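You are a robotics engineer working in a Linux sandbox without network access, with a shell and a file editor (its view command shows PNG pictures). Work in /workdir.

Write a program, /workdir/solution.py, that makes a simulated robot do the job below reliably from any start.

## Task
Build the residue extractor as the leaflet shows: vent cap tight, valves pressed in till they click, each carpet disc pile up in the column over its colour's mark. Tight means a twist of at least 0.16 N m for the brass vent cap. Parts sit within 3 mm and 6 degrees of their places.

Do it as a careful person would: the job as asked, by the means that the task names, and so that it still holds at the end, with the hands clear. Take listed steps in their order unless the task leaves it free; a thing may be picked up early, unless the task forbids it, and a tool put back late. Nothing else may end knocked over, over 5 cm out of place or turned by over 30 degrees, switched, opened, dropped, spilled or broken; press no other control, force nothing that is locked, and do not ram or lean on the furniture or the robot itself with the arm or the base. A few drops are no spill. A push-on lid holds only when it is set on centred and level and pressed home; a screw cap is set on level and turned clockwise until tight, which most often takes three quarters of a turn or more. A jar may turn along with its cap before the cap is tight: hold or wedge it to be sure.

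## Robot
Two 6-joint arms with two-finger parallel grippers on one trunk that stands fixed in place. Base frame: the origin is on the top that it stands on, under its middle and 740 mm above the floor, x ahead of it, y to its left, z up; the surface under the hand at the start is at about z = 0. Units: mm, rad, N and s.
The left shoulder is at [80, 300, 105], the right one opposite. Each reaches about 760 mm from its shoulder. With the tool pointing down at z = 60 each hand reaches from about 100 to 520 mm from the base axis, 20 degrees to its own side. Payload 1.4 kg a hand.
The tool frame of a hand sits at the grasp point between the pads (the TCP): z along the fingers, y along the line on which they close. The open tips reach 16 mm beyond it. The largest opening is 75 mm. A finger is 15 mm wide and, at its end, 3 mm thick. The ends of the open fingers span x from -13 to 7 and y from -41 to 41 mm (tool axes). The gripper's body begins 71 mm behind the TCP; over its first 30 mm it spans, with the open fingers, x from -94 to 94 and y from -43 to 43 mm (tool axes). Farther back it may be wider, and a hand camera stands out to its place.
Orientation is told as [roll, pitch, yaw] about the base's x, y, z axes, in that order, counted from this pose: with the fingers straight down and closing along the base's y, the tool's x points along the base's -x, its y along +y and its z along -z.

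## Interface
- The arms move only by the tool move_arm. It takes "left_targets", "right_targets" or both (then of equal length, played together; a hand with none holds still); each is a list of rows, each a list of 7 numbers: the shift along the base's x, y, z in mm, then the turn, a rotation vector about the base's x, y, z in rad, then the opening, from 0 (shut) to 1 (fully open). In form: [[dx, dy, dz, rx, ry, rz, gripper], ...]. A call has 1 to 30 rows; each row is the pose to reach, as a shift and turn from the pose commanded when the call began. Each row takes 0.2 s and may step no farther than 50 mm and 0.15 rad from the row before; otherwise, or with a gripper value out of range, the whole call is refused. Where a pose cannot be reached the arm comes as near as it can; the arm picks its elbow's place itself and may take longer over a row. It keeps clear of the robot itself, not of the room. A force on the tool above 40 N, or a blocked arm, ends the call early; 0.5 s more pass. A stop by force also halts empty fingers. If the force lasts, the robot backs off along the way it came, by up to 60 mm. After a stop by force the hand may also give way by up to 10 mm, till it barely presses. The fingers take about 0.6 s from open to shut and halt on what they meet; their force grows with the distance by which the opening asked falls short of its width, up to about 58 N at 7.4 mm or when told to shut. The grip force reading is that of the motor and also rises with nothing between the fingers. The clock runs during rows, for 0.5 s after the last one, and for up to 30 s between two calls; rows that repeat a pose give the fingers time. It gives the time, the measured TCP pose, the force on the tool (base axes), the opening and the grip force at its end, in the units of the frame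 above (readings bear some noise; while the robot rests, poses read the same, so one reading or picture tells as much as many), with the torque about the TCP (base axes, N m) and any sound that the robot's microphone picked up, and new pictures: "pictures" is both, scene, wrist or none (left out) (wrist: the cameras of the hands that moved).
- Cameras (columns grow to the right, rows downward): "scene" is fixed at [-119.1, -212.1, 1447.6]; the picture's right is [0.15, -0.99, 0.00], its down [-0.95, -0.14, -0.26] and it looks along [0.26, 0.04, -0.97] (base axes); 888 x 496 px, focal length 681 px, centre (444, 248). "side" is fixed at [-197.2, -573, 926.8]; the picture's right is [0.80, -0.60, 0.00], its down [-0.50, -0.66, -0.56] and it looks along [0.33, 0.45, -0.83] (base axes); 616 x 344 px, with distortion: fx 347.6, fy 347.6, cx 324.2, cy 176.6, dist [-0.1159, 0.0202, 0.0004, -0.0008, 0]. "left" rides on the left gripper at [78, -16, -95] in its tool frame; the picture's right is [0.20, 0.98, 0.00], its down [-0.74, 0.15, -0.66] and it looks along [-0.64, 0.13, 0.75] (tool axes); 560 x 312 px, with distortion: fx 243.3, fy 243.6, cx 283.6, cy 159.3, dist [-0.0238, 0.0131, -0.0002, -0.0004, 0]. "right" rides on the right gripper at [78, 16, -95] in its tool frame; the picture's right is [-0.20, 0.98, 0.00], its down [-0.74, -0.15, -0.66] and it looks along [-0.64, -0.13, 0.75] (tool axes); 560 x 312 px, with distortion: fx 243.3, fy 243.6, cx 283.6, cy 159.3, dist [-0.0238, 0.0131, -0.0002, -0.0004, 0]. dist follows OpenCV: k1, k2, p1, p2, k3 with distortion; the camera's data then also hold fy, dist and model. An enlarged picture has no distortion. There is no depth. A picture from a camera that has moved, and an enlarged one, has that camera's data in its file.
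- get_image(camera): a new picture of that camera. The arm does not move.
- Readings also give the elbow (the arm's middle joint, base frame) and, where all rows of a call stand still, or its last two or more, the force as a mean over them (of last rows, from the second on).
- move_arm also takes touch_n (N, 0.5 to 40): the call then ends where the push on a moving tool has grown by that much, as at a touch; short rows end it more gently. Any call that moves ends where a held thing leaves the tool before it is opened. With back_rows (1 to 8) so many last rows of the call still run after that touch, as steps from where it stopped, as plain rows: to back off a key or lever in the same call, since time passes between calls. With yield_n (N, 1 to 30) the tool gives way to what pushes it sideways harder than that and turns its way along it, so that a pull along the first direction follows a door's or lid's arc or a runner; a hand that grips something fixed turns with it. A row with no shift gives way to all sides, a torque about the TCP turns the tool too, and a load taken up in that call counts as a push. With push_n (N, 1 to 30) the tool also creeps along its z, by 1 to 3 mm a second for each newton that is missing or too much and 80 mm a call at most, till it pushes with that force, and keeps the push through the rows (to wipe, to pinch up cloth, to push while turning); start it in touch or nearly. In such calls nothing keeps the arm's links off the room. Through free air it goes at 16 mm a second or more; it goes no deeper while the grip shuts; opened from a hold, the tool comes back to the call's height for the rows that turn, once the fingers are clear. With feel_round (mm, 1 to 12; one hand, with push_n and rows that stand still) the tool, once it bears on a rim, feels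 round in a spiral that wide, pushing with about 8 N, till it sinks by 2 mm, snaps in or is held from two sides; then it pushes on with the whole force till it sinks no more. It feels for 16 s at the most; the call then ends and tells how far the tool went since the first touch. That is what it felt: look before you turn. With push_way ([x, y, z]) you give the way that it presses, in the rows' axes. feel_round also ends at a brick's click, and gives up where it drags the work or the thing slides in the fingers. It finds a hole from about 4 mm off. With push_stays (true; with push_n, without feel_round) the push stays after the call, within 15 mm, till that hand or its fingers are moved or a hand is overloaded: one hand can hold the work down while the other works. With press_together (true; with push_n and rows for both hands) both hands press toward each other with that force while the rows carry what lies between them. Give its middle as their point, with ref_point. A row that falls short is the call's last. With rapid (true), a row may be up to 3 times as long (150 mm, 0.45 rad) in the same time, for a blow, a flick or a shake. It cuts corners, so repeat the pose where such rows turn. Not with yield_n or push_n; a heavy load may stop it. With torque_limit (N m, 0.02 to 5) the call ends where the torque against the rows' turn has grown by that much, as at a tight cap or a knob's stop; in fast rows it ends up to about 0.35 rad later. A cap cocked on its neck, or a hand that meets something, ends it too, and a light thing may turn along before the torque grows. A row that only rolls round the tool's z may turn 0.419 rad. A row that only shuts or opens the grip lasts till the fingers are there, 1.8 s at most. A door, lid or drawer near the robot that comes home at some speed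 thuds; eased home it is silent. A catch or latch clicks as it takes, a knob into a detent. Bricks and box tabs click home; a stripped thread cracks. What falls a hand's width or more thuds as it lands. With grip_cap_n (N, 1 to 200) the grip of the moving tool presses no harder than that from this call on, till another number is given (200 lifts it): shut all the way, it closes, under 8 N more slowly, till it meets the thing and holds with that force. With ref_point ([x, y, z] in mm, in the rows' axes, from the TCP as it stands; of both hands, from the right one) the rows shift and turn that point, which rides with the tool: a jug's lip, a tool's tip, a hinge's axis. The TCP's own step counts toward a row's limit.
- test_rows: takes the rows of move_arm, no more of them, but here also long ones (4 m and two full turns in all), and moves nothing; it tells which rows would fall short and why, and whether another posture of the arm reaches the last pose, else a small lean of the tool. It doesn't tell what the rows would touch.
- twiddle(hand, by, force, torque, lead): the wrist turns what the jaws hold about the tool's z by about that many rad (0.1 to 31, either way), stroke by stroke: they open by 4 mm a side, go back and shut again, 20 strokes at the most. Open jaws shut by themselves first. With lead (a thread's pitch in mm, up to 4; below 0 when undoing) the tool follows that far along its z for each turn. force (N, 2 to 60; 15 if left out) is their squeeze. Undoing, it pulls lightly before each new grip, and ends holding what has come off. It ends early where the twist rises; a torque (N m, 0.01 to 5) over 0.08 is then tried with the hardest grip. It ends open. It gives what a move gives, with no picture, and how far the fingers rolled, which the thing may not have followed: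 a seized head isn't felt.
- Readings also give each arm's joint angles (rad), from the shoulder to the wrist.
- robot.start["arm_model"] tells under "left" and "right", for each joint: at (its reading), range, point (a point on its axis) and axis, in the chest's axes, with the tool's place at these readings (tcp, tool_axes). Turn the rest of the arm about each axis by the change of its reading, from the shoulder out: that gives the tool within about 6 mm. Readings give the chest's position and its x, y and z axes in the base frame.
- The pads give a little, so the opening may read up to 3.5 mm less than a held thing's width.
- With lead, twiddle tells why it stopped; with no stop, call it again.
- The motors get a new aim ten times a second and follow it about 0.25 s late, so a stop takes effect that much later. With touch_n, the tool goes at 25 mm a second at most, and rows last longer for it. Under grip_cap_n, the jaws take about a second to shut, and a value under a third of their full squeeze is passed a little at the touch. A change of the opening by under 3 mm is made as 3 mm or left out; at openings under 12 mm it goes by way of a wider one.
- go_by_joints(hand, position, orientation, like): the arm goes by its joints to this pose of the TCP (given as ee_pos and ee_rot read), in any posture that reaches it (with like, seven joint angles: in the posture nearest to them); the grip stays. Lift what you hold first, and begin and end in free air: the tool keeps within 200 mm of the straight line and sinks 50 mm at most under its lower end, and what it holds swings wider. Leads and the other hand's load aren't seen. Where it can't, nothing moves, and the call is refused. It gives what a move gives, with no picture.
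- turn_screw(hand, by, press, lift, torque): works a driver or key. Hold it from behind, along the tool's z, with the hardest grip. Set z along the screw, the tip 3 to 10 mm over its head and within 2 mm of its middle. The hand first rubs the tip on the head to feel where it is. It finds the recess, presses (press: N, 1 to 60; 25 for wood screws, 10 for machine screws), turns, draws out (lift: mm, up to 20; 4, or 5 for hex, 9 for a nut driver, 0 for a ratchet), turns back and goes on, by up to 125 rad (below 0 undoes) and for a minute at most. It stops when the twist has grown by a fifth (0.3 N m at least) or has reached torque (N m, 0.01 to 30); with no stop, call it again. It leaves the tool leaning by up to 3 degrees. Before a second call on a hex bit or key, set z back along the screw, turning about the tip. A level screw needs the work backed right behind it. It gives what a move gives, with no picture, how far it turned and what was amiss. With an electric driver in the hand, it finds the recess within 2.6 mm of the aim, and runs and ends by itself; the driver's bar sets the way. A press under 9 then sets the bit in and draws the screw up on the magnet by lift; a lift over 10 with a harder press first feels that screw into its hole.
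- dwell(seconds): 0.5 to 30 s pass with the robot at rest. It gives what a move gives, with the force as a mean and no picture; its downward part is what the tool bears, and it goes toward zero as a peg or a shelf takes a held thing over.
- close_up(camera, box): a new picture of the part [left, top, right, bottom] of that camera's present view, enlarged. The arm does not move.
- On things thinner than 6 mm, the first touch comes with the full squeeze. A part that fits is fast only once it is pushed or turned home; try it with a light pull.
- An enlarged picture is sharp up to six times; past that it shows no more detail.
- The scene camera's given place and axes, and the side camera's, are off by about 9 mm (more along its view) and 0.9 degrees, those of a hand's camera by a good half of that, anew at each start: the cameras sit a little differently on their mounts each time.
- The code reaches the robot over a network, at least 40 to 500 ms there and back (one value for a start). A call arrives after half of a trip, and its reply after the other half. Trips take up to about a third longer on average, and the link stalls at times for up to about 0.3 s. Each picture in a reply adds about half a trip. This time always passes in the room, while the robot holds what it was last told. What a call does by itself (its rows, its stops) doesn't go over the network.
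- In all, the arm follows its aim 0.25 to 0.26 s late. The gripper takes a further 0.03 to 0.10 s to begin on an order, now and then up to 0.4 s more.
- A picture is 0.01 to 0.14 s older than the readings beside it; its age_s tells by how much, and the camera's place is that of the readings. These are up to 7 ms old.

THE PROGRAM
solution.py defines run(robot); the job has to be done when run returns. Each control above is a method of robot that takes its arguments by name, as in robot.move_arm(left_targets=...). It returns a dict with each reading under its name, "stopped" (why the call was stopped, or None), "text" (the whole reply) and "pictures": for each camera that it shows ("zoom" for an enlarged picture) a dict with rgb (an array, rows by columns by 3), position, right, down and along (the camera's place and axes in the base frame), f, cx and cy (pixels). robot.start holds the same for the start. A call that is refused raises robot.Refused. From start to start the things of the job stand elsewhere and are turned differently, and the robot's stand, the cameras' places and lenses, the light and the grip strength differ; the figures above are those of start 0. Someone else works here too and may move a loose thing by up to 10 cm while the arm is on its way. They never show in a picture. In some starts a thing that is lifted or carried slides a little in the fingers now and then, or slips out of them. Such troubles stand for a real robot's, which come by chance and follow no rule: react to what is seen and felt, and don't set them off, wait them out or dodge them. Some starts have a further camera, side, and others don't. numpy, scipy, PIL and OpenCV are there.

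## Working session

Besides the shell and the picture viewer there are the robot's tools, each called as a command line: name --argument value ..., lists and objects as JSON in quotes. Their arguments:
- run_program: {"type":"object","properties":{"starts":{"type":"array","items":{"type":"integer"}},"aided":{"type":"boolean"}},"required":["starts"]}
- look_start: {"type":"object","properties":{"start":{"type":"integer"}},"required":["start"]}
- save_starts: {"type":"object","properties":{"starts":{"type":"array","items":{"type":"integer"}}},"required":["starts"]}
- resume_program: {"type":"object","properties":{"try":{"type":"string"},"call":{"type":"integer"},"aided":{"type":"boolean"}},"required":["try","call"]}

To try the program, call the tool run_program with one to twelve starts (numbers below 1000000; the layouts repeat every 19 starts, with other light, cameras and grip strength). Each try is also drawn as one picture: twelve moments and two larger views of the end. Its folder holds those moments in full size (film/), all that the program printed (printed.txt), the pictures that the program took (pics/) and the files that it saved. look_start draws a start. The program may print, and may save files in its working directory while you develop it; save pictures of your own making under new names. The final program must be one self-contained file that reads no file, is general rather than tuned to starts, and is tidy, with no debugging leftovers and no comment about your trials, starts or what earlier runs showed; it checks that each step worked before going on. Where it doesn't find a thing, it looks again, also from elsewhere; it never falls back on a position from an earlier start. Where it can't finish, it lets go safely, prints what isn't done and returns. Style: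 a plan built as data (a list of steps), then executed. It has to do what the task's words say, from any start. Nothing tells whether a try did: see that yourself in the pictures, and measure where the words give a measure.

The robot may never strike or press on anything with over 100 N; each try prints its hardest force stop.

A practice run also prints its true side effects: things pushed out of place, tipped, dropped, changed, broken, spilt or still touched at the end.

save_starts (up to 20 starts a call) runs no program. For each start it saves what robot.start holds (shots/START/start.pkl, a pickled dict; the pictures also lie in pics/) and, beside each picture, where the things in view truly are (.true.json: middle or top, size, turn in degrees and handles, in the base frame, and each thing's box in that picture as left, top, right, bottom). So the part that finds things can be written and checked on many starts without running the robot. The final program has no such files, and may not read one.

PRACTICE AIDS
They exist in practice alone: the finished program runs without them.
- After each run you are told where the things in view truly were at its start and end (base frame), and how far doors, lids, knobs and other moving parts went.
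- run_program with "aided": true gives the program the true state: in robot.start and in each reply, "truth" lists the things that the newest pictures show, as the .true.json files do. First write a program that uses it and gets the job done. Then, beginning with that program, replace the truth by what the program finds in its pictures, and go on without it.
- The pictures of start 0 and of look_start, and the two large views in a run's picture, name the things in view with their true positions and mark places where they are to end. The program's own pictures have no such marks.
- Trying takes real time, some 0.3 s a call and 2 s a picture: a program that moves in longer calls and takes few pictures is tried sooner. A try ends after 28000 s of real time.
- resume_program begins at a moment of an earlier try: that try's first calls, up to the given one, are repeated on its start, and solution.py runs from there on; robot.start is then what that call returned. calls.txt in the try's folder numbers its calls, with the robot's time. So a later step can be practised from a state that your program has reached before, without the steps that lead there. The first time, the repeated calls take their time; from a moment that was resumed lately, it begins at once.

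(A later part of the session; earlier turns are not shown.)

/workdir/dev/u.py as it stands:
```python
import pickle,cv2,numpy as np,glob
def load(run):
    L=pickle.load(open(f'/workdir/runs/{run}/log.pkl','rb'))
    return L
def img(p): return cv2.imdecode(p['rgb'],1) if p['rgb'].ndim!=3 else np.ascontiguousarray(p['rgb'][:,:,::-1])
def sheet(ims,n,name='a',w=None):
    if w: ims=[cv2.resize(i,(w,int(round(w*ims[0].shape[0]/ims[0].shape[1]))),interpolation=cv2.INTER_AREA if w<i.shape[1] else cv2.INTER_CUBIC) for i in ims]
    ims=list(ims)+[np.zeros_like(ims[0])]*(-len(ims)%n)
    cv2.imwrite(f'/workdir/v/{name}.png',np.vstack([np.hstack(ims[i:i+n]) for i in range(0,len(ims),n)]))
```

```bash
cd /workdir; cat dev/d1.py; cat dev/t50.py; cat src/p14*
```

```text
import pickle,cv2,numpy as np,glob,time,json,os,traceback,functools
import S
from S import *
from u import sheet
cv2.setNumThreads(1)
np.set_printoptions(suppress=True,linewidth=200,precision=2)
TAP=None
def fmt(x):
    if isinstance(x,(float,np.floating)): return f'{x:.2f}'
    if isinstance(x,S.Thing): return f'{x.kind}@{x.centre.round().astype(int).tolist()}'.replace(' ','')
    if isinstance(x,S.Hand): return x.name
    if isinstance(x,np.ndarray): return str(x.round(2)) if x.size<=7 else (f'T{x[:3,3].round(1)}z{x[:3,2].round(2)}' if x.shape==(4,4) else f'<{x.shape}>')
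    if isinstance(x,(list,tuple)): return '['+' '.join(map(fmt,x[:8]))+']'
    if isinstance(x,(str,int,bool,type(None),np.bool_,np.integer)): return str(x)
    return '<'+type(x).__name__+'>'
def say(*a):
    s=' '.join(map(fmt,a))
    if TAP: print(f'[{TAP.n} {TAP.t:.0f}s]',s,file=TAP.out)
    else: print(s)
S.say=say
def draw(v,items,scale=1,im=None):
    if im is None: im=cv2.resize(np.ascontiguousarray(v.image[:,:,::-1]),None,fx=scale,fy=scale,interpolation=cv2.INTER_CUBIC)
    for it in items:
        sh,T=it[:2]; col=it[2] if len(it)>2 else (0,0,255); bl=it[3] if len(it)>3 else NOTHING
        for p in Trace(v,sh,T,bl,4/scale**.5,2000).pixels: cv2.circle(im,tuple(np.round(((p+.5)*scale-.5)*16).astype(int)),7,col,-1,cv2.LINE_AA,4)
    return im
def label(im,s,y=16,col=(0,255,255)):
    cv2.putText(im,s,(4,y),0,.5,(0,0,0),3); cv2.putText(im,s,(4,y),0,.5,col,1); return im
def truthpose(t):
    n=t['name'].split()[-1]; c=np.array(t['centre']); R=turn(2,np.radians(t['yaw']))
    if n=='valve' or t['tilt']: R=R@turn(1,np.radians(t['tilt']))
    return n,frame(c)@R@frame([0,0,-t['size'][2]/2])
def truth_of(layout): return json.load(open(f'/workdir/shots/{layout%19}/pics/000_scene.true.json'))['things']
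class Tap:
    def __init__(s,robot):
        global TAP; TAP=s; s.r=robot; s.start=robot.start; s.Refused=robot.Refused; s.n=0; s.k=0; s.t=0; s.log=[]; s.truth=robot.start.get('truth')
        for d in ('dbg','snap'): os.makedirs(d,exist_ok=True)
        s.out=open('out.txt','w',buffering=1); s.t0=time.time()
    def __getattr__(s,m):
        def f(**k):
            r=getattr(s.r,m)(**k); s.n+=1; s.t=r.get('time_s',s.t); s.last=r; s.log.append((m,k,{a:b for a,b in r.items() if a!='pictures'}))
            if r.get('truth'): s.truth=r['truth']
            ex=[l for l in r['text'].split('\n') if not l.startswith(('left','right','time_s','chest','head pan','stops so far'))] if m not in('close_up','get_image','test_rows') else []
            if r['stopped'] or ex: say('  !',m,r['stopped'],ex)
            return r
        return f
    def dump(s): say('cpu',time.process_time(),'wall',time.time()-s.t0); pickle.dump(s.log,open('log.pkl','wb'))
S.View.__getstate__=lambda s:{k:v for k,v in s.__dict__.items() if k not in('image','smooth','levels','dbg','flattened')}
S.Cell.__getstate__=lambda s:{k:v for k,v in s.__dict__.items() if k!='robot'}
_pic=S.Cell.picture
def picture(self,name,box=None):
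    v=_pic(self,name,box)
    if TAP:
        if not hasattr(TAP,'keep'): cv2.imwrite(f'dbg/{TAP.n:04d}.jpg',v.image[:,:,::-1])
        TAP.k+=1; pickle.dump((self,name,TAP.k),open(f'snap/{TAP.n:04d}.pkl','wb')); v.n=TAP.n; v.name=name
    return v
S.Cell.picture=picture
def rundir(run): return glob.glob(f'/workdir/runs/{run}*')[0]
def snap(run,n):
    d=rundir(run); c,name,k=pickle.load(open(f'{d}/snap/{n:04d}.pkl','rb')); f=sorted((f for f in glob.glob(f'{d}/pics/*.png') if '/000_' not in f),key=lambda f:int(f.split('/')[-1].split('_')[0]))[k-1]
    p=json.load(open(f[:-3]+'json')); p['rgb']=cv2.imread(f)[:,:,::-1]; v=View(p,c.lenses[name].camera); v.name=name; return c,v
def overlay(view,shape,pose,blockers,text,good):
    if not TAP or not hasattr(view,'n'): return
    if not hasattr(view,'dbg'): view.dbg=None; view.lab=0
    view.dbg=draw(view,[(shape,pose,(0,0,255) if good else (255,0,0),blockers)],728/view.size[0],view.dbg); view.lab+=1
    label(view.dbg,f'{view.n} {text}',16*view.lab); cv2.imwrite(f'dbg/{view.n:04d}.jpg',view.dbg)
_fit=S.Cell.fit; _obs=S.Cell.observe; FITS=[]; STAT=[]
def fit(self,view,thing,*a,**k):
    f=_fit(self,view,thing,*a,**k); FITS.append(f); return f
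def observe(self,view,thing,*a,**k):
    FITS.clear(); bl=self.blockers(view,[thing]); cam=view.camera.pose; r=_obs(self,view,thing,*a,**k); n=FITS[0]; w=FITS[-1]; f=w if r and r==w.merit and r!=n.merit else n
    STAT.append((thing.kind,r,f is not n,n.surprise,view.focal,getattr(view,'name','')))
    if f.count:
        overlay(view,thing.shape,view.camera.pose@inverse(cam)@f.pose,bl,f'{thing.kind} {f.merit:.2f} s{f.surprise:.0f}',r>0)
        say('      fit' if r else '      NOFIT',getattr(view,'name',''),thing.kind,f'm {n.merit:.2f}/{w.merit:.2f}{" WIDE" if f is not n else ""} n {f.count} sur {f.surprise:.0f} {1/f.grain:.1f}px',(f.twist*[1,1,1,57.3,57.3,57.3]).round(1))
    return r
S.Cell.fit=fit; S.Cell.observe=observe
def traced(cls,*names,indent='  ',result=False):
    for name in names:
        def wrap(fn,name=name):
            @functools.wraps(fn)
            def g(self,*a,**k):
                if not result: say(indent+name,*a,*k.values())
                r=fn(self,*a,**k)
                if result: say(indent+name,*a,'->',r)
                return r
            return g
        setattr(cls,name,wrap(getattr(cls,name)))
_s=S.Scout.sightings
def sightings(self,view,kinds,spots):
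    f=_s(self,view,kinds,spots)
    for x in sorted(f,key=lambda x:-x.merit)[:8]: overlay(view,SHAPES[x.kind],x.pose,NOTHING,f'{x.kind}? {x.merit:.2f}',x.merit>.48)
    if f: say('    sightings',*[f'{x.kind}{x.merit:.2f}@{carry(x.pose,SHAPES[x.kind].middle)[:2].round().astype(int).tolist()}'.replace(' ','') for x in sorted(f,key=lambda x:-x.merit)[:6]])
    return f
S.Scout.sightings=sightings
traced(S.Scout,'sweep','confirm','examine','inspect','visit'); traced(S.Cell,'face',result=True)
def compare(c,layout):
    for tt in truth_of(layout):
        k,p=truthpose(tt); t=min(c.all_of(k),key=lambda t:norm(t.centre-tt['centre']),default=None)
        if t is None: say('  MISSING',tt['name'],tt['centre']); continue
        e=t.centre-tt['centre']; a=np.degrees(angle_between(t.pose[:3,2],p[:3,2]))
        say('  BAD' if norm(e)>6 or a>8 else '  ok ',tt['name'],tt['centre'],tt['tilt'],'err',e.round(1),a,'conf',t.confirmed,tint_of(t.pile) if t.pile is not None else '')
def start_number(): return int(os.getcwd().split('start')[-1].split('_')[0])

_ab=S.Filter.absorb
def absorb(self,node,camera,shape,fit,slack=1.):
    if slack>1: say('      group',len(shape.members),f'm {fit.merit:.2f} n {fit.count} sur {fit.surprise:.0f}',(fit.twist*[1,1,1,57.3,57.3,57.3]).round(1))
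    return _ab(self,node,camera,shape,fit,slack)
S.Filter.absorb=absorb
traced(S.Scout,'forget')
S.Thing.visits=0
from d1 import *
import d1,sys
from multiprocessing import Pool
NT=[0]
def permits(h,path,op):
    NT[0]+=1; return 0 if min(Space(h.cell,h,postures=[h.cell.parking(h.cell.other(h))]).gaps(q,op)[2] for q in path)>float(os.environ.get('GAP',5)) else math.inf
S.Hand.objection=permits
def load(d):
    lay=int(d.split('start')[1])%19
    if os.path.exists(d+'/scout.pkl'):
        s=pickle.load(open(d+'/scout.pkl','rb')); c=s.cell; s.unsettled=False
        T=truth_of(lay); c.things=[t for t in c.things if t.kind not in('rack','lid','vial','column','disc')]
        for tt in T:
            k,p=truthpose(tt)
            if k=='valve': continue
            if k in RESTING_TILTS and tt['tilt']>60: p=shifted(resting(k,min(RESTING_TILTS[k],key=lambda x:abs(x-tt['tilt'])),np.radians(tt['yaw'])),np.array(tt['centre'])*[1,1,0])
            t=Thing(c.filter,k,p,[1]*3+[.01]*3); c.things.append(t)
            if k=='disc': t.pile=np.array(TINTS[tt['name'].split()[0]])
        return s
    s=pickle.load(open(sorted(glob.glob(d+'/cp/*.pkl'))[0],'rb')).scout
    for t in s.cell.all_of('cap'): t.put(shifted(resting('cap',0),t.centre*[1,1,0]),t.sigmas)
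    return s
def setq(h,q): h.wrist.joints=h.wrist.reading_for(q); h.wrist.correct(np.zeros(30))
def dry(s,name):
    for h in s.cell.hands: h.mishaps=[]
    s.cell.room.widen([t.centre for t in s.cell.things if t.small],35)
    c=s.cell; F=Fitter(s); out=[]; NT[0]=0; t0=time.process_time(); n=0
    def pick(tr):
        setq(c.other(tr.hand),c.parking(c.other(tr.hand))); F.tr=tr
        out.append(f'{tr.thing.kind[:3]}{tr.hand.name[0].upper()}{"" if tr.final else "~"}{math.degrees(tr.grip.lean):.0f}:{tr.take.cost:.1f}+{tr.put.cost:.1f}')
    def end(h,st): setq(h,solve_joints(h.side,st.above))
    def set_down(h,st): F.tr.thing.put(st.part,[1]*6); F.tr.thing.put(*settled(F.tr.thing)); end(h,st)
    def insert(h,seat,st): t=F.tr.thing; t.put(F.entry(seat,np.mean(seat.depths)),[1]*6,F.supports(seat)[-1]); F.filled[seat]=t; end(h,st); seat.snaps and F.fastened.add(seat)
    def reach(h,t,g,st): out.append(f'[{h.name[0].upper()}{math.degrees(g.lean):.0f}:{st.cost:.1f}]'); end(h,st); raise StopIteration
    F.porter.pick=pick; F.porter.set_down=set_down; F.insert=insert; F.porter.reach=reach; s.complete=lambda:0
    bs=F.best_stroke
    def best(cap): r=bs(cap); out.append(f'stroke{len(r[2])}'); return r
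    F.best_stroke=best; bad=0
    for st in make_plan(PILES):
        for i in range(7):
            if st.is_done(F): break
            try: st.skill(F,st.seat); n+=1
            except StopIteration:
                F.fastened.add(st.seat); t=F.filled[st.seat]; t.put(F.entry(st.seat,11),[1]*6,t.parent)
            except Trouble as e:
                out.append(f'\n   !!{st.title}: {e} {[fmt(t) for t in F.candidates(st.seat)]}\n'); bad=1
                if st.skill is Fitter.install:
                    t=(F.candidates(st.seat) or [Thing(c.filter,st.seat.kind,np.eye(4),[1]*6)])[0]; t.put(F.entry(st.seat,np.mean(st.seat.depths)),[1]*6,F.supports(st.seat)[-1]); F.filled[st.seat]=t
                else: F.fastened.add(st.seat)
        else: out.append('\n !!LOOP\n')
    return f'{name} trips {n} tests {NT[0]} cpu {time.process_time()-t0:.0f} '+' '.join(out)
def job(d):
    try: return dry(load(d),d.split('/')[-1]+f' L{int(d.split("start")[1])%19}')
    except Exception: return d+traceback.format_exc()[-700:]
if __name__=='__main__':
    for r in Pool(2).imap(job,[d for a in sys.argv[1:] for d in sorted(glob.glob(f'/workdir/runs/{a}*'))]): print(r,flush=True)
# ------------------------------------------------------------------- the job

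MOST_TROUBLES, MOST_TRIES = 40, 12


@dataclass(frozen=True)
class Step:
    """A skill of the fitter, to be used on a seat till it is filled or, for fastening, fast."""
    title: str
    skill: object
    seat: Seat

    def is_done(self, fitter):
        return self.seat in (fitter.filled if self.skill is Fitter.install else fitter.fastened)


def make_plan(marks):
    """The leaflet's steps in their order, for the colours that are marked at the stations."""
    cap = Seat("cap", None, STUB, 9, (5, 13))
    rack = Seat("rack", None, (0, 0, TANK_RIM), TANK_RIM - DECK + 1, (70, 74.5))
    vials = [Seat("vial", rack, (x, 0, RACK_RIM), 15, (19, 24)) for x in STATIONS]
    lid = Seat("lid", None, (0, 0, TANK_RIM), LID_LIP + 1, (5, 10))
    valves = [Seat("valve", lid, (x, 0, PORT_TOP), VALVE_SPIGOT, (1.5, 13), snaps=True) for x in STATIONS]
    columns = [Seat("column", valve, (0, 0, VALVE_TOP), 13, (11.5, 16.5)) for valve in valves]
    discs = [Seat("disc", column, (0, 0, CUP_RIM), 3.5, (7.4, 11), pile=mark) for column, mark in zip(columns, marks)]
    plan = [Step("set the vent cap on", Fitter.install, cap), Step("screw the vent cap tight", Fitter.screw_tight, cap),
            Step("put the rack into the tank", Fitter.install, rack)]
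    plan += [Step(f"put vial {n} into the rack", Fitter.install, vial) for n, vial in enumerate(vials, 1)]
    plan += [Step("put the lid on", Fitter.install, lid)]
    for n, valve in enumerate(valves, 1):
        plan += [Step(f"set valve {n} into its port", Fitter.install, valve),
                 Step(f"press valve {n} in till it clicks", Fitter.press_home, valve)]
    plan += [Step(f"put column {n} into its valve", Fitter.install, column) for n, column in enumerate(columns, 1)]
    return plan + [Step(f"put the {disc.pile} disc into its column", Fitter.install, disc) for disc in discs]


class Job:
    """Works through the plan, and after any trouble tidies up, looks again and goes on."""

    def __init__(self, robot):
        self.cell = Cell(robot)
        self.scout = Scout(self.cell)
        self.fitter = Fitter(self.scout)
        self.plan, self.tries, self.troubles, self.untidy = [], {}, 0, 0

    def open_steps(self):
        return [step for step in self.plan if not step.is_done(self.fitter)]

    def advance(self):
        """Does the next thing that is due, and tells whether there is any sense in going on."""
        if self.untidy:
            self.fitter.porter.recover(self.untidy - 1)
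            self.untidy = 0
        if not self.plan:
            self.scout.survey()
            self.plan = make_plan(self.scout.read_marks())
        self.fitter.audit()
        if self.scout.unsettled:
            self.scout.complete()
        step = next(iter(self.open_steps()), None)
        self.tries[step] = self.tries.get(step, 0) + 1
        if step is None or self.tries[step] > MOST_TRIES:
            return False
        step.skill(self.fitter, step.seat)
        return True

    def work(self):
        while self.troubles < MOST_TROUBLES:
            try:
                if not self.advance():
                    break
            except Trouble as trouble:
                print("Trouble:", trouble)
                self.troubles, self.untidy = self.troubles + 1, self.untidy + 1

    def finish(self):
        """Empties the hands, parks the arms and says what is left undone."""
        for failures in range(5):
            with suppress(Trouble):
                self.fitter.porter.recover(failures)
                break
        left = [step.title for step in self.open_steps()] if self.plan else ["the whole job"]
        print("Not done: " + "; ".join(left) if left else "The extractor is built.")


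def run(robot):
    job = Job(robot)
    try:
        job.work()
    finally:
        job.finish()
```

```bash
cd /workdir; cat src/p10*; ls shots | head -80
```

```text
# ----------------------------------------------------------- finding the things

STOCK = {"base": 1, "leaflet": 1, "rack": 1, "lid": 1, "plate": 1, "strip": 1,
         "cap": 1, "valve": 4, "column": 4, "disc": 4, "vial": 4}
SURE_MERIT = 0.48


def around(point):
    """Points over a place, which a camera has to see to look at it."""
    return point + np.array([(0, 0, 25), (14, 0, 10), (-14, 0, 10), (0, 14, 10), (0, -14, 10)])


@dataclass
class Sighting:
    """A resting pose with its sigmas, and the fit that began there (seen: in the camera's frame)."""
    merit: float
    kind: str
    start: np.ndarray
    sigmas: list
    camera: Node
    seen: np.ndarray
    fit: Fit

    @property
    def pose(self):
        return self.camera.pose @ self.seen


class Scout:
    """Searches the table, first with the fixed cameras and then with those of the hands."""

    def __init__(self, cell):
        self.cell, self.leads, self.lost, self.looks = cell, [], [], np.zeros(len(SPOTS))
        self.unsettled = True

    def missing(self, small=None):
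        return [kind for kind, count in STOCK.items()
                if sum(not thing.suspect for thing in self.cell.all_of(kind)) < count
                and small in (None, kind in RESTING_TILTS)]

    def is_taken(self, shape, pose):
        """Whether a shape at this pose would stand inside something else."""
        balls = carry_balls(pose, shape.balls)
        balls[:, :3] = (balls[:, :3] + carry(pose, shape.middle)) / 2
        return Solids.join([STAND] + [thing.solids for thing in self.cell.things]).clearance(balls) < -1.5

    def footing(self, kind, pose, eye):
        """A resting pose, raised onto any flat thing that lies under it, and its sigmas."""
        shape = SHAPES[kind]
        if kind not in RESTING_TILTS:
            return pose, [5, 5, 0.15, 0.002, 0.002, 0.05]
        centre = carry(pose, shape.middle)
        flats = Solids.join([thing.solids for thing in self.cell.all_of("plate", "strip", "foot")])
        probe = np.array([[*centre[:2], 1.0, 0]])
        if flats.clearance(probe + [0, 0, 3, 0]) < 0:
            pose = shifted(pose, (eye - centre) * SLAB / (eye - centre)[2])
        if flats.clearance(probe) < (14 if abs(pose[2, 2]) > 0.9 else shape.radius):
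            return pose, [4, 4, 3.5, 0.22, 0.22, 0.15]
        return pose, [4, 4, 0.25, 0.015, 0.015, 0.1]

    def sightings(self, view, kinds, spots):
        """What shows of these kinds of things near the spots."""
        blockers, found = self.cell.blockers(view, slack=10.0), []
        pixels, depths = view.project(spots + UP * 15)
        spots = spots[view.inside(pixels, -10) & (depths > 50) & (depths < view.focal / 0.3)]
        clear = spots[~blockers.hide(spots + UP * 24, view.eye)]
        for kind in kinds if len(clear) else ():
            shape, tried = SHAPES[kind], []
            near = busy_spots(view, clear, kind) if kind in RESTING_TILTS else spots
            for pose in likely_poses(view, kind, near) if len(near) else ():
                pose, sigmas = self.footing(kind, pose, view.eye)
                if (len(tried) >= 12 or any(np.abs(carry(pose - past, np.eye(3) * 20)).max() < 4 for past in tried)
                        or self.is_taken(shape, pose) or not has_its_colours(view, shape, pose, blockers)):
                    continue
                tried.append(pose)
                prior = np.diag(np.square(np.add(sigmas, [0, 0, 0.04 * shape.radius, 0.01, 0.01, 0])))
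                fit = fit_shape(view, shape, pose, prior, blockers, 1 if kind in RESTING_TILTS else 3)
                whole = Trace(view, shape, fit.pose, NOTHING, cropped=False)
                merit = fit.merit * min(1.0, 0.3 + fit.count / max(len(whole), 40))
                if merit > 0.33 and has_its_colours(view, shape, fit.pose, blockers):
                    seen = inverse(view.camera.pose) @ fit.pose
                    found.append(Sighting(merit, kind, pose, sigmas, view.camera, seen, fit))
        return found

    def adopt(self, sightings, least=SURE_MERIT):
        """Takes the best sightings for what is missing, and keeps the weaker ones as leads."""
        cell, adopted = self.cell, []
        for sighting in sorted(sightings, key=lambda s: (s.kind in ("strip", "vial"), -s.merit)):
            kind, shape = sighting.kind, SHAPES[sighting.kind]
            if self.is_taken(shape, sighting.pose) or self.is_taken(shape, sighting.start):
                continue
            if sighting.merit < least or kind not in self.missing():
                self.leads.append((sighting.merit, kind, carry(sighting.pose, shape.middle)))
                continue
            sigmas = [30, 30, *sighting.sigmas[2:]]
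            thing = next((thing for thing in self.lost if thing.kind == kind), None)
            if thing:
                self.lost.remove(thing)
                thing.put(sighting.start, sigmas)
            else:
                thing = Thing(cell.filter, kind, sighting.start, sigmas)
            fit = replace(sighting.fit, twist=twist_between(thing.pose, sighting.pose, thing.centre))
            cell.filter.absorb(thing, sighting.camera, shape, fit)
            thing.sights = [sighting.camera.pose[:3, 3] - thing.centre]
            cell.things.append(thing)
            adopted.append(thing)
            if len(cell.all_of(kind)) > STOCK[kind]:
                cell.things.remove(next(other for other in cell.all_of(kind) if other.suspect))
        return adopted

    def forget(self, thing):
        """Gives up where a thing was thought to be; the search for it begins there."""
        self.cell.things.remove(thing)
        self.lost.append(thing)
        thing.misses, thing.visits, thing.pile, self.unsettled = 0, 0, None, True
        self.looks[norm(SPOTS[:, :2] - thing.centre[:2], axis=1) < 130] = 0

    def doubt(self, point, reach):
        """Marks the loose things around a mishap for another look."""
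        self.unsettled = True
        for thing in self.cell.all_of(*HOLDS):
            if not thing.parent and norm(thing.points[:, :2] - point[:2], axis=1).min() < reach:
                thing.sights, thing.visits = thing.sights[-1:], 0

    def overview(self, view):
        """Looks for the large things in a view, and for how far the bare table goes."""
        cell = self.cell
        cell.take_bearings(view)
        self.adopt(self.sightings(view, self.missing(small=False), SPOTS), 0.42)
        if np.trace(cell.filter.relation(cell.things[0], view.camera, view.eye)[1][3:, 3:]) < 0.025 ** 2:
            cell.room.widen(bare_table(view, cell.blockers(view, slack=15.0)))

    def sweep(self, name, wanted=True):
        """Searches the wanted spots that a camera has in sight, tile by tile."""
        cell, view = self.cell, self.cell.picture(name)
        self.overview(view)
        kinds, found = self.missing(small=True), []
        pixels, depths = view.project(SPOTS + UP * 20)
        todo = np.flatnonzero(wanted & view.inside(pixels, 8) & (depths > 60) & (depths < view.focal / 0.3))
        todo = todo[~cell.blockers(view, slack=20.0).hide(SPOTS[todo] + UP * 24, view.eye)]
        while kinds and len(todo):
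            first = todo[np.argmin(pixels[todo] @ [0.3, 1])]
            scale = view.focal / depths[first]
            tile = view.size / np.clip(1.5 / scale, 1, 5)
            margin = min(36 * scale, tile[1] / 4)
            band = todo[np.abs(pixels[todo, 1] - pixels[first, 1] - tile[1] / 2 + margin) <= tile[1] / 2 - margin + 1]
            corner = np.array([max(pixels[band, 0].min(), pixels[first, 0] - tile[0] + 2 * margin), pixels[first, 1]])
            corner = np.clip(corner - margin, 0, view.size - tile)
            inner = (np.clip(np.abs(pixels[todo] - corner - tile / 2) - tile / 2 + margin - 1, 0, None) == 0)
            inner |= np.abs(pixels[todo] - view.size / 2) > view.size / 2 - margin
            done = (inner & (np.abs(pixels[todo] - corner - tile / 2) < tile / 2)).all(1) | (todo == first)
            found += self.sightings(cell.picture(name, np.r_[corner, corner + tile]), kinds, SPOTS[todo[done]])
            self.looks[todo[done]] += 1
            todo = todo[~done]
        self.adopt(found)

    def confirm(self, name, thing, least=0.42):
        """Checks a thing in an enlarged picture; if it isn't there, searches the place afresh."""
        cell = self.cell
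        view = cell.zoom(name, thing.points, 14)
        seen = cell.observe(view, thing, least if thing.kind in HOLDS else 0.0)
        if seen and (not thing.small or has_its_colours(view, thing.shape, thing.pose, cell.blockers(view, [thing]))):
            self.note_pile(view, thing)
            cell.room.widen([thing.centre], 35 if thing.small else 0)
            return
        if thing.small and cell.share_in_sight(view, thing) < 0.55:
            return
        thing.misses += 1
        if thing.kind in HOLDS or thing.misses > 1:
            self.forget(thing)
            if thing.small:
                self.examine(name, thing.centre)
            else:
                self.overview(cell.picture(name))

    def examine(self, name, point, reach=35.0):
        """Takes a close look at one place for any small part that is missing."""
        view = self.cell.zoom(name, np.array([point * [1, 1, 0], point * [1, 1, 0] + UP * 50]), reach)
        spots = SPOTS[norm(SPOTS[:, :2] - point[:2], axis=1) < reach]
        for thing in self.adopt(self.sightings(view, self.missing(small=True), spots), 0.42):
            self.note_pile(view, thing)
        self.leads = [lead for lead in self.leads if norm(lead[2][:2] - point[:2]) > 25]

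    def note_pile(self, view, thing):
        if thing.kind == "disc":
            top, flank, _ = patch_colours(view, thing.shape, thing.pose, self.cell.blockers(view, [thing]))
            thing.pile = next((pile for pile in (top, thing.pile, flank) if pile is not None), None)

    def inspect(self, hand):
        """Checks whatever is still in doubt and lies in good sight of a hand's camera."""
        cell, view = self.cell, self.cell.picture(hand.name)
        cell.find_fingers(hand, view)
        if not cell.take_bearings(view):
            return
        for thing in sorted(cell.things, key=lambda thing: norm(thing.centre - view.eye)):
            sight = view.eye - thing.centre
            news = all(angle_between(sight, past) > 0.3 or norm(past) > 560 for past in thing.sights)
            if (news and not thing.confirmed and thing.kind != "foot" and norm(sight) < min(520, 1.8 * sight[2])
                    and cell.share_in_sight(view, thing) > 0.85):
                self.confirm(hand.name, thing)

    def recheck(self, hand, thing):
        """Looks whether a part that a hand hovers over, and its neighbours, are still in place."""
        cell, view, place = self.cell, self.cell.picture(hand.name), thing.centre
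        seen = cell.take_bearings(view)
        self.confirm(hand.name, thing, SURE_MERIT)
        for other in cell.all_of(*HOLDS):
            if (other not in (thing, *seen) and not other.parent and norm(other.centre - place) < 170
                    and cell.share_in_sight(view, other) > 0.9 and not cell.observe(view, other)):
                self.confirm(hand.name, other)
        if thing not in cell.things:
            self.sweep(hand.name, norm(SPOTS - place, axis=1) < 130)

    def read_marks(self):
        """The names of the colours that are marked on the base, station by station."""
        cell, sights = self.cell, []
        for _ in range(4):
            base = cell.all_of("base")[0]
            marks = carry(base.pose, [(x, -53, DECK) for x in STATIONS])
            hand = self.visit(marks.mean(0), sights)
            view = cell.zoom(hand.name if hand else "scene", marks, 30)
            cell.observe(view, base)
            colours = patch_colours(view, base.shape, base.pose, cell.blockers(view, [base]))[:4]
            names = name_piles(colours)
            if sum(colour is not None and tint_of(colour) == name for colour, name in zip(colours, names)) >= 3:
                return names
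            sights.append(view.eye - marks.mean(0))
        raise Trouble("the colour marks could not be read")

    def visit(self, point, sights=()):
        """Brings the nearer hand that can see a point from a new side to it, and returns that hand."""
        def preference(joints, ways):
            return from_above(joints, ways) + sum(3.0 * (ways @ unit(sight) > 0.92) for sight in sights)

        for hand in sorted(self.cell.hands, key=lambda hand: norm(arm_root(hand.side) - point)):
            self.cell.park(self.cell.other(hand))
            if self.cell.face(hand, around(point), preference):
                self.inspect(hand)
                return hand
        return None

    def survey(self):
        """Finds all the things, and calibrates the arms and cameras by looking at them."""
        cell = self.cell
        for name in cell.fixed:
            self.overview(cell.lenses[name])
        for swivels in ((0.9, 1.3), (-0.3, -0.25)):
            if self.missing():
                for hand, swivel in zip(cell.hands, swivels):
                    cell.park(hand, swivel)
                self.sweep("scene", self.looks == 0)
        for hand, swivel in itertools.product(cell.hands, (0, -0.7, 0.3)):
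            if {"base", "leaflet"} & set(self.missing()):
                cell.park(cell.other(hand))
                cell.travel(hand, np.array([hand.side * swivel, -0.55, 1.75, 1.45, 0, 0]), ceiling=PARTS_HEIGHT)
                self.overview(cell.picture(hand.name))
        if "base" in self.missing():
            raise Trouble("the extractor's base was not found")
        middle = cell.all_of("base")[0].centre
        for hand in cell.hands:
            cell.park(cell.other(hand))
            for roll in (0.0, -0.9, 0.9):
                if cell.face(hand, around(middle),
                             lambda joints, ways: from_above(joints, ways) + np.abs(joints[:, 5] - roll)):
                    self.inspect(hand)
            cell.find_fingers(hand, cell.zoom(hand.name, carry(hand.pose, [[0, 45, 15], [0, -45, 15], [0, 0, -20]])))
        self.complete()

    def wanted(self):
        return set(self.missing()) & {"base", *HOLDS}

    def complete(self, rounds=20):
        """Goes on looking till every part is found and confirmed."""
        cell, visits = self.cell, []
        if self.lost and self.wanted():
            for hand in cell.hands:
                cell.park(hand)
            self.sweep("scene")
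        for _ in range(rounds):
            wanted, unsure = self.wanted(), [thing for thing in cell.all_of(*HOLDS) if not thing.confirmed]
            places = [(thing.centre, thing.sights) for thing in unsure]
            places += [(point, []) for _, kind, point in sorted(self.leads, key=lambda lead: -lead[0])
                       if kind in wanted][:1]
            places += [(thing.centre, []) for thing in self.lost if thing.kind in wanted]
            places = [place for place in places if sum(norm(place[0] - past) < 30 for past, _ in visits) < 2]
            if not places and not wanted:
                break
            point, sights = places[0] if places else (self.least_searched(), [])
            hand = self.visit(point, sights + [sight for past, sight in visits if norm(past - point) < 30])
            visits.append((point, hand.camera.pose[:3, 3] - point if hand else UP))
            for thing in unsure:
                thing.visits += norm(thing.centre - point) < 15
            if hand:
                self.search_around(hand, point)
            self.leads = [lead for lead in self.leads if norm(lead[2] - point) > 30]
            self.looks[norm(SPOTS - point, axis=1) < 100] += 0.5
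        else:
            for thing in cell.things:
                thing.visits = -math.inf if thing.suspect else thing.visits
        self.unsettled = False

    def search_around(self, hand, point):
        """Searches what a hand's camera sees of the table around a point, a lead there first."""
        for _, kind, lead in self.leads:
            if kind in self.missing(small=True) and norm(lead - point) < 60:
                self.examine(hand.name, lead)
                break
        if self.wanted():
            self.sweep(hand.name, norm(SPOTS - point, axis=1) < 260)

    def least_searched(self):
        """The place among the known things around which the least has been searched."""
        known = np.array([thing.centre for thing in self.cell.all_of("base", *HOLDS) + self.lost])
        apart = norm(SPOTS[:, None, :2] - known[:, :2], axis=2).min(1)
        free = Solids.join([STAND] + [thing.solids for thing in self.cell.all_of("base", "leaflet")])
        worth = 0.15 ** self.looks * np.exp(-(apart / 170) ** 2) * (free.heights(SPOTS + UP * 5).max(0).min(0) > 5)
        near = norm(SPOTS[::3, None] - SPOTS, axis=2) < 70
        return SPOTS[::3][np.argmax(worth[::3] * (near @ worth))] + UP * 15
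0
1
10
11
12
13
14
15
16
17
18
2
3
4
5
6
7
8
9
```

```bash
cd /workdir; cat src/p11*
```

```text
# ------------------------------------------------------ planning grips and carries

@dataclass(frozen=True)
class Hold:
    """A place on an upright axis of a part where the pads can bear, and how the tool may lean there.

    With a corner (mm), the pads bear that far off their middle, toward their lower edge.
    """
    width: float
    span: tuple
    heights: tuple
    leans: range
    depths: tuple = (12.5, 9.0)
    spins: tuple = (0,)
    aside: float = 0.0
    cost: float = 0.0
    corner: float = 0.0


HOLDS = {
    "cap": [Hold(27.4, (0, 15), (10,), range(-144, 150, 8)), Hold(27.4, (0, 15), (5,), range(112, 250, 8))],
    "vial": [Hold(22, (0, 56), (50, 45), range(-136, 140, 8)),
             Hold(22, (0, 56), (30, 12), range(-136, 140, 16), (9.0,), cost=1.0)],
    "valve": [Hold(19, (11, 34), (27, 23), range(-136, 140, 8)),
              Hold(19, (11, 34), (31, 15), range(-136, 140, 16), (9.0,), cost=1.5)],
    "column": [Hold(28.8, (54.6, CUP_RIM), (60.5,), range(-136, 140, 8)),
               Hold(19, (19, 47), (38, 26), range(-136, 140, 16), (9.0,), cost=1.5)],
    "disc": [Hold(19.5, (0, 13), (10, 7), range(-144, 150, 8), (13.5, 11.5)),
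             Hold(19.5, (0, 13), (11.5,), range(-52, 54, 8), (14.5,), cost=3.0, corner=5.0),
             Hold(20.9, (0, 13), (4.5, 2.5), range(112, 250, 8), (13.5, 11.5))],
    "rack": [Hold(5.6, (30, 61.7), (53,), range(-32, 48, 8), (9.0,), spins=(90,)),
             Hold(26.8, (30, 61.7), (53,), range(-32, 48, 8), (9.0,), cost=0.6)],
    "lid": [Hold(27.6, (LID_PLATE, LID_RIDGE), (22.5, 24.5), range(-32, 48, 8), (12.5, 10.5)),
            Hold(15.6, (LID_RIDGE, PORT_TOP), (36.5,), range(-56, 60, 8), (12.5,), (45, 90, 135, 225, 270, 315), 20, 2.0)],
}
STEADY_TILTS = {"valve": (90,), "column": (82,), "vial": (0, 90), "disc": (0, 90), "cap": (0, 90)}
TRIP_COST, MOST_TRIPS, LIFT = 1.5, 3, 30.0
SKEWS = (0.25, -0.25, 0.48, -0.48)


@dataclass
class Grip:
    """The tool's pose in the frame of the part that it holds, and the point between the pads."""
    pose: np.ndarray
    width: float
    point: tuple = (0, 0, 0)
    cost: float = 0.0

    @property
    def lean(self):
        return angle_between(self.pose[:3, 2], -UP)

    @property
    def lever(self):
        """How far the wrist is from the part's axis."""
        return norm(carry(self.pose, np.negative(LINKS[5]) - LINKS[3])[:2])

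    @property
    def tips(self):
        """How far the shut fingers, where they lie close to the part's axis, stay above its foot."""
        balls = carry_balls(self.pose, finger_balls(round(self.width)))
        return lowest_point(balls[np.argsort(norm(balls[:, :2], axis=1))[:24]])

    def askew(self, angle):
        """The tool's pose with the pads at an angle to the part's axis; the part turns as they shut."""
        return nudged(self.pose, np.array([0, 0, 0, angle, 0, 0]), np.array(self.point)) if angle else self.pose

    def load(self, thing):
        return carry_balls(inverse(self.pose), thing.shape.balls)


def pad_contact(tool, hold):
    """The length of the held axis that lies on the pads, allowing for a miss."""
    x, _, z = carry(inverse(tool), np.outer(np.arange(*hold.span, 0.5), UP) + [hold.aside, 0, 0]).T
    return min(0.5 * np.sum((z + dz < FINGER_TIP) & (z + dz > -8) & (x + dx < FINGER_FRONT)
                            & (x + dx > np.maximum(finger_back(z + dz), -13)))
               for dx, dz in ((1.2, 0), (-1.2, 0), (0, 1.2)))


@lru_cache(maxsize=None)
def grips_of(kind):
    grips, solids = [], SHAPES[kind].solids
    for hold in HOLDS[kind]:
        for height, spin, lean, depth in itertools.product(hold.heights, hold.spins, hold.leans, hold.depths):
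            point = (hold.aside, 0, height)
            pad = (max(-3, (FINGER_FRONT + finger_back(depth)) / 2) + hold.corner * np.sign(lean), 0, depth)
            tool = (frame(point) @ turn(2, math.radians(spin)) @ turn(1, -math.radians(lean))
                    @ frame(axes=FINGERS_DOWN) @ inverse(frame(pad)))
            body = np.vstack([finger_balls(round(hold.width + 8)), palm_balls(1), palm_balls(-1)])
            contact = pad_contact(tool, hold)
            if contact >= (1 if hold.corner else 3.5) and solids.clearance(carry_balls(tool, body)) > 1:
                grips.append(Grip(tool, hold.width, point, hold.cost + 0.08 * max(0, 12 - contact)))
    return grips


def equivalents(kind, pose):
    """The poses in which a part fills the same place; of a lying one, some have their y level."""
    if kind not in RESTING_TILTS:
        return pose @ np.array([turn(2, 0), turn(2, np.pi)])
    if abs(pose[2, 2]) < 0.97:
        pose = pose @ turn(2, math.atan2(pose[2, 1], pose[2, 0]))
    spins = range(0, 360, 15) if abs(pose[2, 2]) > 0.5 else (0, 15, 165, 180, 195, 345)
    return pose @ np.array([turn(2, math.radians(spin)) for spin in spins])


def turned_like(kind, pose, model):
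    """Among the poses that fill the same place as a part's, the one turned most like a model."""
    if kind in RESTING_TILTS:
        return frame(pose[:3, 3], swing(model[:3, 2], pose[:3, 2]) @ model[:3, :3])
    return pose if pose[:3, 0] @ model[:3, 0] > 0 else pose @ turn(2, np.pi)


@dataclass
class Stance:
    """The tool at a part, the height from which it comes down, and the fingers' opening."""
    cost: float = math.inf
    tool: np.ndarray = None
    part: np.ndarray = None
    rise: float = 0.0
    opening: float = 0.0

    @property
    def above(self):
        return shifted(self.tool, UP * self.rise)

    def raised(self, space, load=None):
        return replace(self, rise=space.headroom(self.tool, self.opening, load, self.rise))


class Berth:
    """The ways in which one arm can hold a part at a place, and come straight up off it.

    The place is a list of poses, any of which will do at its price. The cost
    of a grip is a lower bound until its stance has been worked out.
    """

    def __init__(self, space, grips, poses, prices=0.0, rise=LIFT, gaps=(8.0, 4.0), push=0.0, skew=0.0):
        self.space, self.grips, self.poses, self.rise, self.push = space, grips, poses, rise, push
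        self.gaps = np.add(gaps, 10 * abs(skew))
        self.tools = poses @ np.array([grip.askew(skew) for grip in grips])[:, None]
        joints, above = (solve_joints(space.side, shifted(self.tools, UP * height)) for height in (0, rise))
        self.rough = np.maximum(posture_cost(space.hand, joints), posture_cost(space.hand, above))
        self.rough += prices + space.hand.wariness(self.tools)
        fingers = finger_balls(round(grips[-1].width + 2 * gaps[-1])) + [0, 0, 0, 0.8]
        balls = np.vstack([fingers[:20], fingers[fingers[:, 0] < -70], palm_balls(space.side) + [0, 0, 0, 2]])
        lowest = (self.tools[..., 2, :3] @ balls[:, :3].T - balls[:, 3]).min(-1) + self.tools[..., 2, 3]
        self.rough[(lowest < 0) | (np.abs(above - joints).max(-1) > 1.0)] = math.inf
        self.costs, self.stances = self.rough.min(1), {}

    def stance(self, index):
        if index not in self.stances:
            best = Stance()
            for pose in np.argsort(self.rough[index])[:40]:
                for rank, gap in enumerate(self.gaps):
                    cost = self.rough[index, pose] + 0.5 * rank
                    if cost < best.cost - 0.15:
                        stance = Stance(cost, self.tools[index, pose], self.poses[pose], self.rise,
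                                        self.grips[index].width + 2 * gap)
                        stance.cost += 2.5 * self.is_cramped(stance) + 2.0 * self.is_screened(stance)
                        stance.cost += 3.0 * crowding(self.space, stance)
                        best = stance if stance.cost < best.cost else best
            self.stances[index], self.costs[index] = best, best.cost
        return self.stances[index]

    def is_screened(self, stance):
        """Whether something stands between the hovering hand's camera and the part."""
        eye = carry(stance.above, self.space.hand.camera.local[:3, 3])
        return self.space.solids.hide(carry(stance.tool, [(0, 0, 6.0)]), eye)[0]

    def is_cramped(self, stance):
        """Whether the aim for the downward push would lie beyond a stop or in the robot's body."""
        if not self.push:
            return False
        joints = solve_joints(self.space.side, stance.tool)
        aim = joints + self.space.hand.bias(joints, -UP * self.push, carry(inverse(stance.tool), stance.part[:3, 3]))
        return joint_room(aim) < 0 or self.space.gaps(aim, stance.opening)[2] < 4

    def ban(self, index):
        self.stances[index], self.costs[index] = Stance(), math.inf


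def crowding(space, stance, least=0.8):
    """From 0 with ample room around the way down to 1 with none; infinite if it is blocked."""
    path = solve_joints(space.side, np.array([shifted(stance.tool, UP * height)
                                              for height in (0, *spaced([0], [stance.rise], 12)[:, 0])]))
    if joint_room(path).min() < 0:
        return math.inf
    room = 9.0
    for joints in path:
        room = space.clearance(joints, stance.opening, limit=room, floor=False)
        if room < least:
            return math.inf
    near_body = min(space.gaps(joints, stance.opening)[2] for joints in path[[0, -1]]) < 16
    return (1 - room / 9) ** 2 + (space.hand.objection(path[::-1], stance.opening) if near_body else 0.0)


def free_spots(cell, kind, count=10, away=()):
    """Places on the bare table, among the known things, at which a part can be set down."""
    solids = Solids.join([STAND] + [thing.solids for thing in cell.things if not thing.held])
    spots = SPOTS[norm(SPOTS - [280, 0, 0], axis=1) < 560]
    room = np.min([solids.heights(spots + UP * z).max(0).min(0) for z in (4, 40)], axis=0) - SHAPES[kind].radius
    known = ConvexHull([thing.centre[:2] for thing in cell.things]).equations
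    outside = np.maximum(0, (spots[:, :2] @ known[:, :2].T + known[:, 2]).max(1))
    costs = np.abs(spots - [280, 0, 0]) @ [1 / 300, 1 / 250, 0] - np.minimum(room, 50) / 25 + outside / 40
    costs[(room < 10) | (outside > 90)] = math.inf
    for point in away:
        costs[norm(spots[:, :2] - point[:2], axis=1) < 90 + SHAPES[kind].radius] = math.inf
    found = []
    while len(found) < count and costs.min() < math.inf:
        found.append(spots[np.argmin(costs)])
        costs[norm(spots - found[-1], axis=1) < 70] = math.inf
    return found


def shelves(cell, kind, away=()):
    """Where a part can be left on the table: how it rests, and poses and prices for letting go."""
    found = []
    for spot, tilt in itertools.product(free_spots(cell, kind, away=away), STEADY_TILTS.get(kind, (0,))):
        leans, risk = (0, -5, 5, -10, 10) if tilt else (0,), 0.6 if tilt and kind in ("disc", "cap", "vial") else 0.0
        for yaw in np.arange(8 if tilt else 1 if kind in RESTING_TILTS else 4) * np.pi / 4:
            poses = [equivalents(kind, shifted(resting(kind, tilt + lean, yaw), spot)) for lean in leans]
            found.append((poses[0], np.vstack(poses), np.repeat(np.abs(leans) / 12 + risk, len(poses[0]))))
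    return found


@dataclass
class Trip:
    """One hand's trip with a part, which ends at its goal or, short of that, on the table."""
    hand: Hand
    thing: Thing
    grip: Grip
    take: Stance
    put: Stance
    final: bool


class Relay:
    """Finds how the hands get one of some like parts to a goal, if need be by way of the table.

    The goal makes berths of a space and the grips; without one, any free place will do.
    """

    def __init__(self, cell, things, goal=None, away=()):
        self.cell, self.things, self.goal, self.away = cell, things, goal, away
        self.kind, self.grips = things[0].kind, grips_of(things[0].kind)
        self.spaces = [self.space(hand, things if len(things) == 1 else ()) for hand in cell.hands]
        self.puts = [[goal(space, self.grips)] if goal else [] for space in self.spaces]
        self.sources, self.takes = [], [[], []]
        self.add_sources(0.0)

    def space(self, hand, without):
        return Space(self.cell, hand, without, postures=[self.cell.parking(self.cell.other(hand))])

    def add_sources(self, skew):
        for thing in self.things:
            self.sources.insert(0, thing)
            for hand, takes in zip(self.cell.hands, self.takes):
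                takes.insert(0, Berth(self.space(hand, [thing]), self.grips, equivalents(self.kind, thing.pose),
                                      4 * abs(skew), skew=skew))

    def first_trip(self):
        """Tries the direct ways, then those by the table, then, in a tight place, taking a slender part askew."""
        cost, trip = self.search() if self.goal else (math.inf, None)
        if cost > TRIP_COST + 3.5:
            for rests, poses, prices in shelves(self.cell, self.kind, self.away):
                for space, takes, puts in zip(self.spaces, self.takes, self.puts):
                    takes.append(Berth(space, self.grips, rests))
                    puts.append(Berth(space, self.grips, poses, prices, gaps=(6.0, 3.0)))
            cost, trip = self.search()
        if (not trip or trip.take.cost > 2.2) and self.kind in ("vial", "valve", "column") and not self.things[0].parent:
            for skew in SKEWS:
                self.add_sources(skew)
            cost, trip = self.search()
        return trip

    def cheapest(self):
        """The cheapest legs by the costs known so far, each as hand, grip and two berths."""
        takes, puts = (np.array([[berth.costs for berth in row] for row in rows]) for rows in (self.takes, self.puts))
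        sources, goals = len(self.sources), 1 if self.goal else puts.shape[1]
        reached = np.r_[np.zeros(sources), np.full(takes.shape[1] - sources, math.inf)]
        trail = []
        for _ in range(MOST_TRIPS if self.goal else 1):
            held = reached[:, None] + takes
            total = held.min(1, keepdims=True) + puts + [grip.cost + TRIP_COST for grip in self.grips]
            reached = np.r_[np.full(sources, math.inf), total.min((0, 2))[goals:]]
            trail.append((held, total))
        del trail[1 + int(np.argmin([total[:, :goals].min() for _, total in trail])):]
        place = int(np.argmin(trail[-1][1].min((0, 2))[:goals]))
        cost, legs = trail[-1][1][:, place].min(), []
        for held, total in reversed(trail) if cost < math.inf else ():
            hand, grip = np.unravel_index(np.argmin(total[:, place]), total[:, place].shape)
            origin = int(np.argmin(held[hand, :, grip]))
            legs.insert(0, (hand, grip, self.takes[hand][origin], self.puts[hand][place]))
            place = origin - sources + goals
        return cost, legs

    def search(self):
        """The cost of the best relay that holds up to a closer check, and its first trip."""
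        best, detours = (math.inf, None), 0
        for _ in range(5000):
            bound, legs = self.cheapest() if self.puts[0] else (math.inf, [])
            cost = sum(TRIP_COST + self.grips[grip].cost + take.stance(grip).cost + put.stance(grip).cost
                       for _, grip, take, put in legs) if legs else math.inf
            best = min(best, (cost, legs), key=lambda item: item[0])
            if best[0] > bound + 0.3:
                continue
            if not best[1] or detours > 10:
                break
            side, index, take, put = best[1][0]
            trip = self.trip(side, index, take, put, bool(self.goal) and len(best[1]) == 1)
            blocked = self.blocked_berth(trip, take, put)
            if not blocked:
                return best[0], trip
            blocked.ban(index)
            best, detours = (math.inf, None), detours + 1
        return math.inf, None

    def trip(self, side, index, take, put, final):
        thing, grip = self.sources[self.takes[side].index(take)], self.grips[index]
        stances = [berth.stance(index).raised(take.space, grip.load(thing)) for berth in (take, put)]
        return Trip(self.cell.hands[side], thing, grip, *stances, final)

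    def blocked_berth(self, trip, take, put):
        """The berth, if any, to which there is no path through the air."""
        hand, load = trip.hand, trip.grip.load(trip.thing)
        start, end = (solve_joints(hand.side, stance.above) for stance in (trip.take, trip.put))
        if self.space(hand, ()).route(hand.joints, start, max(hand.opening, trip.take.opening)) is None:
            return take
        return put if take.space.route(start, end, trip.grip.width, load) is None else None
```

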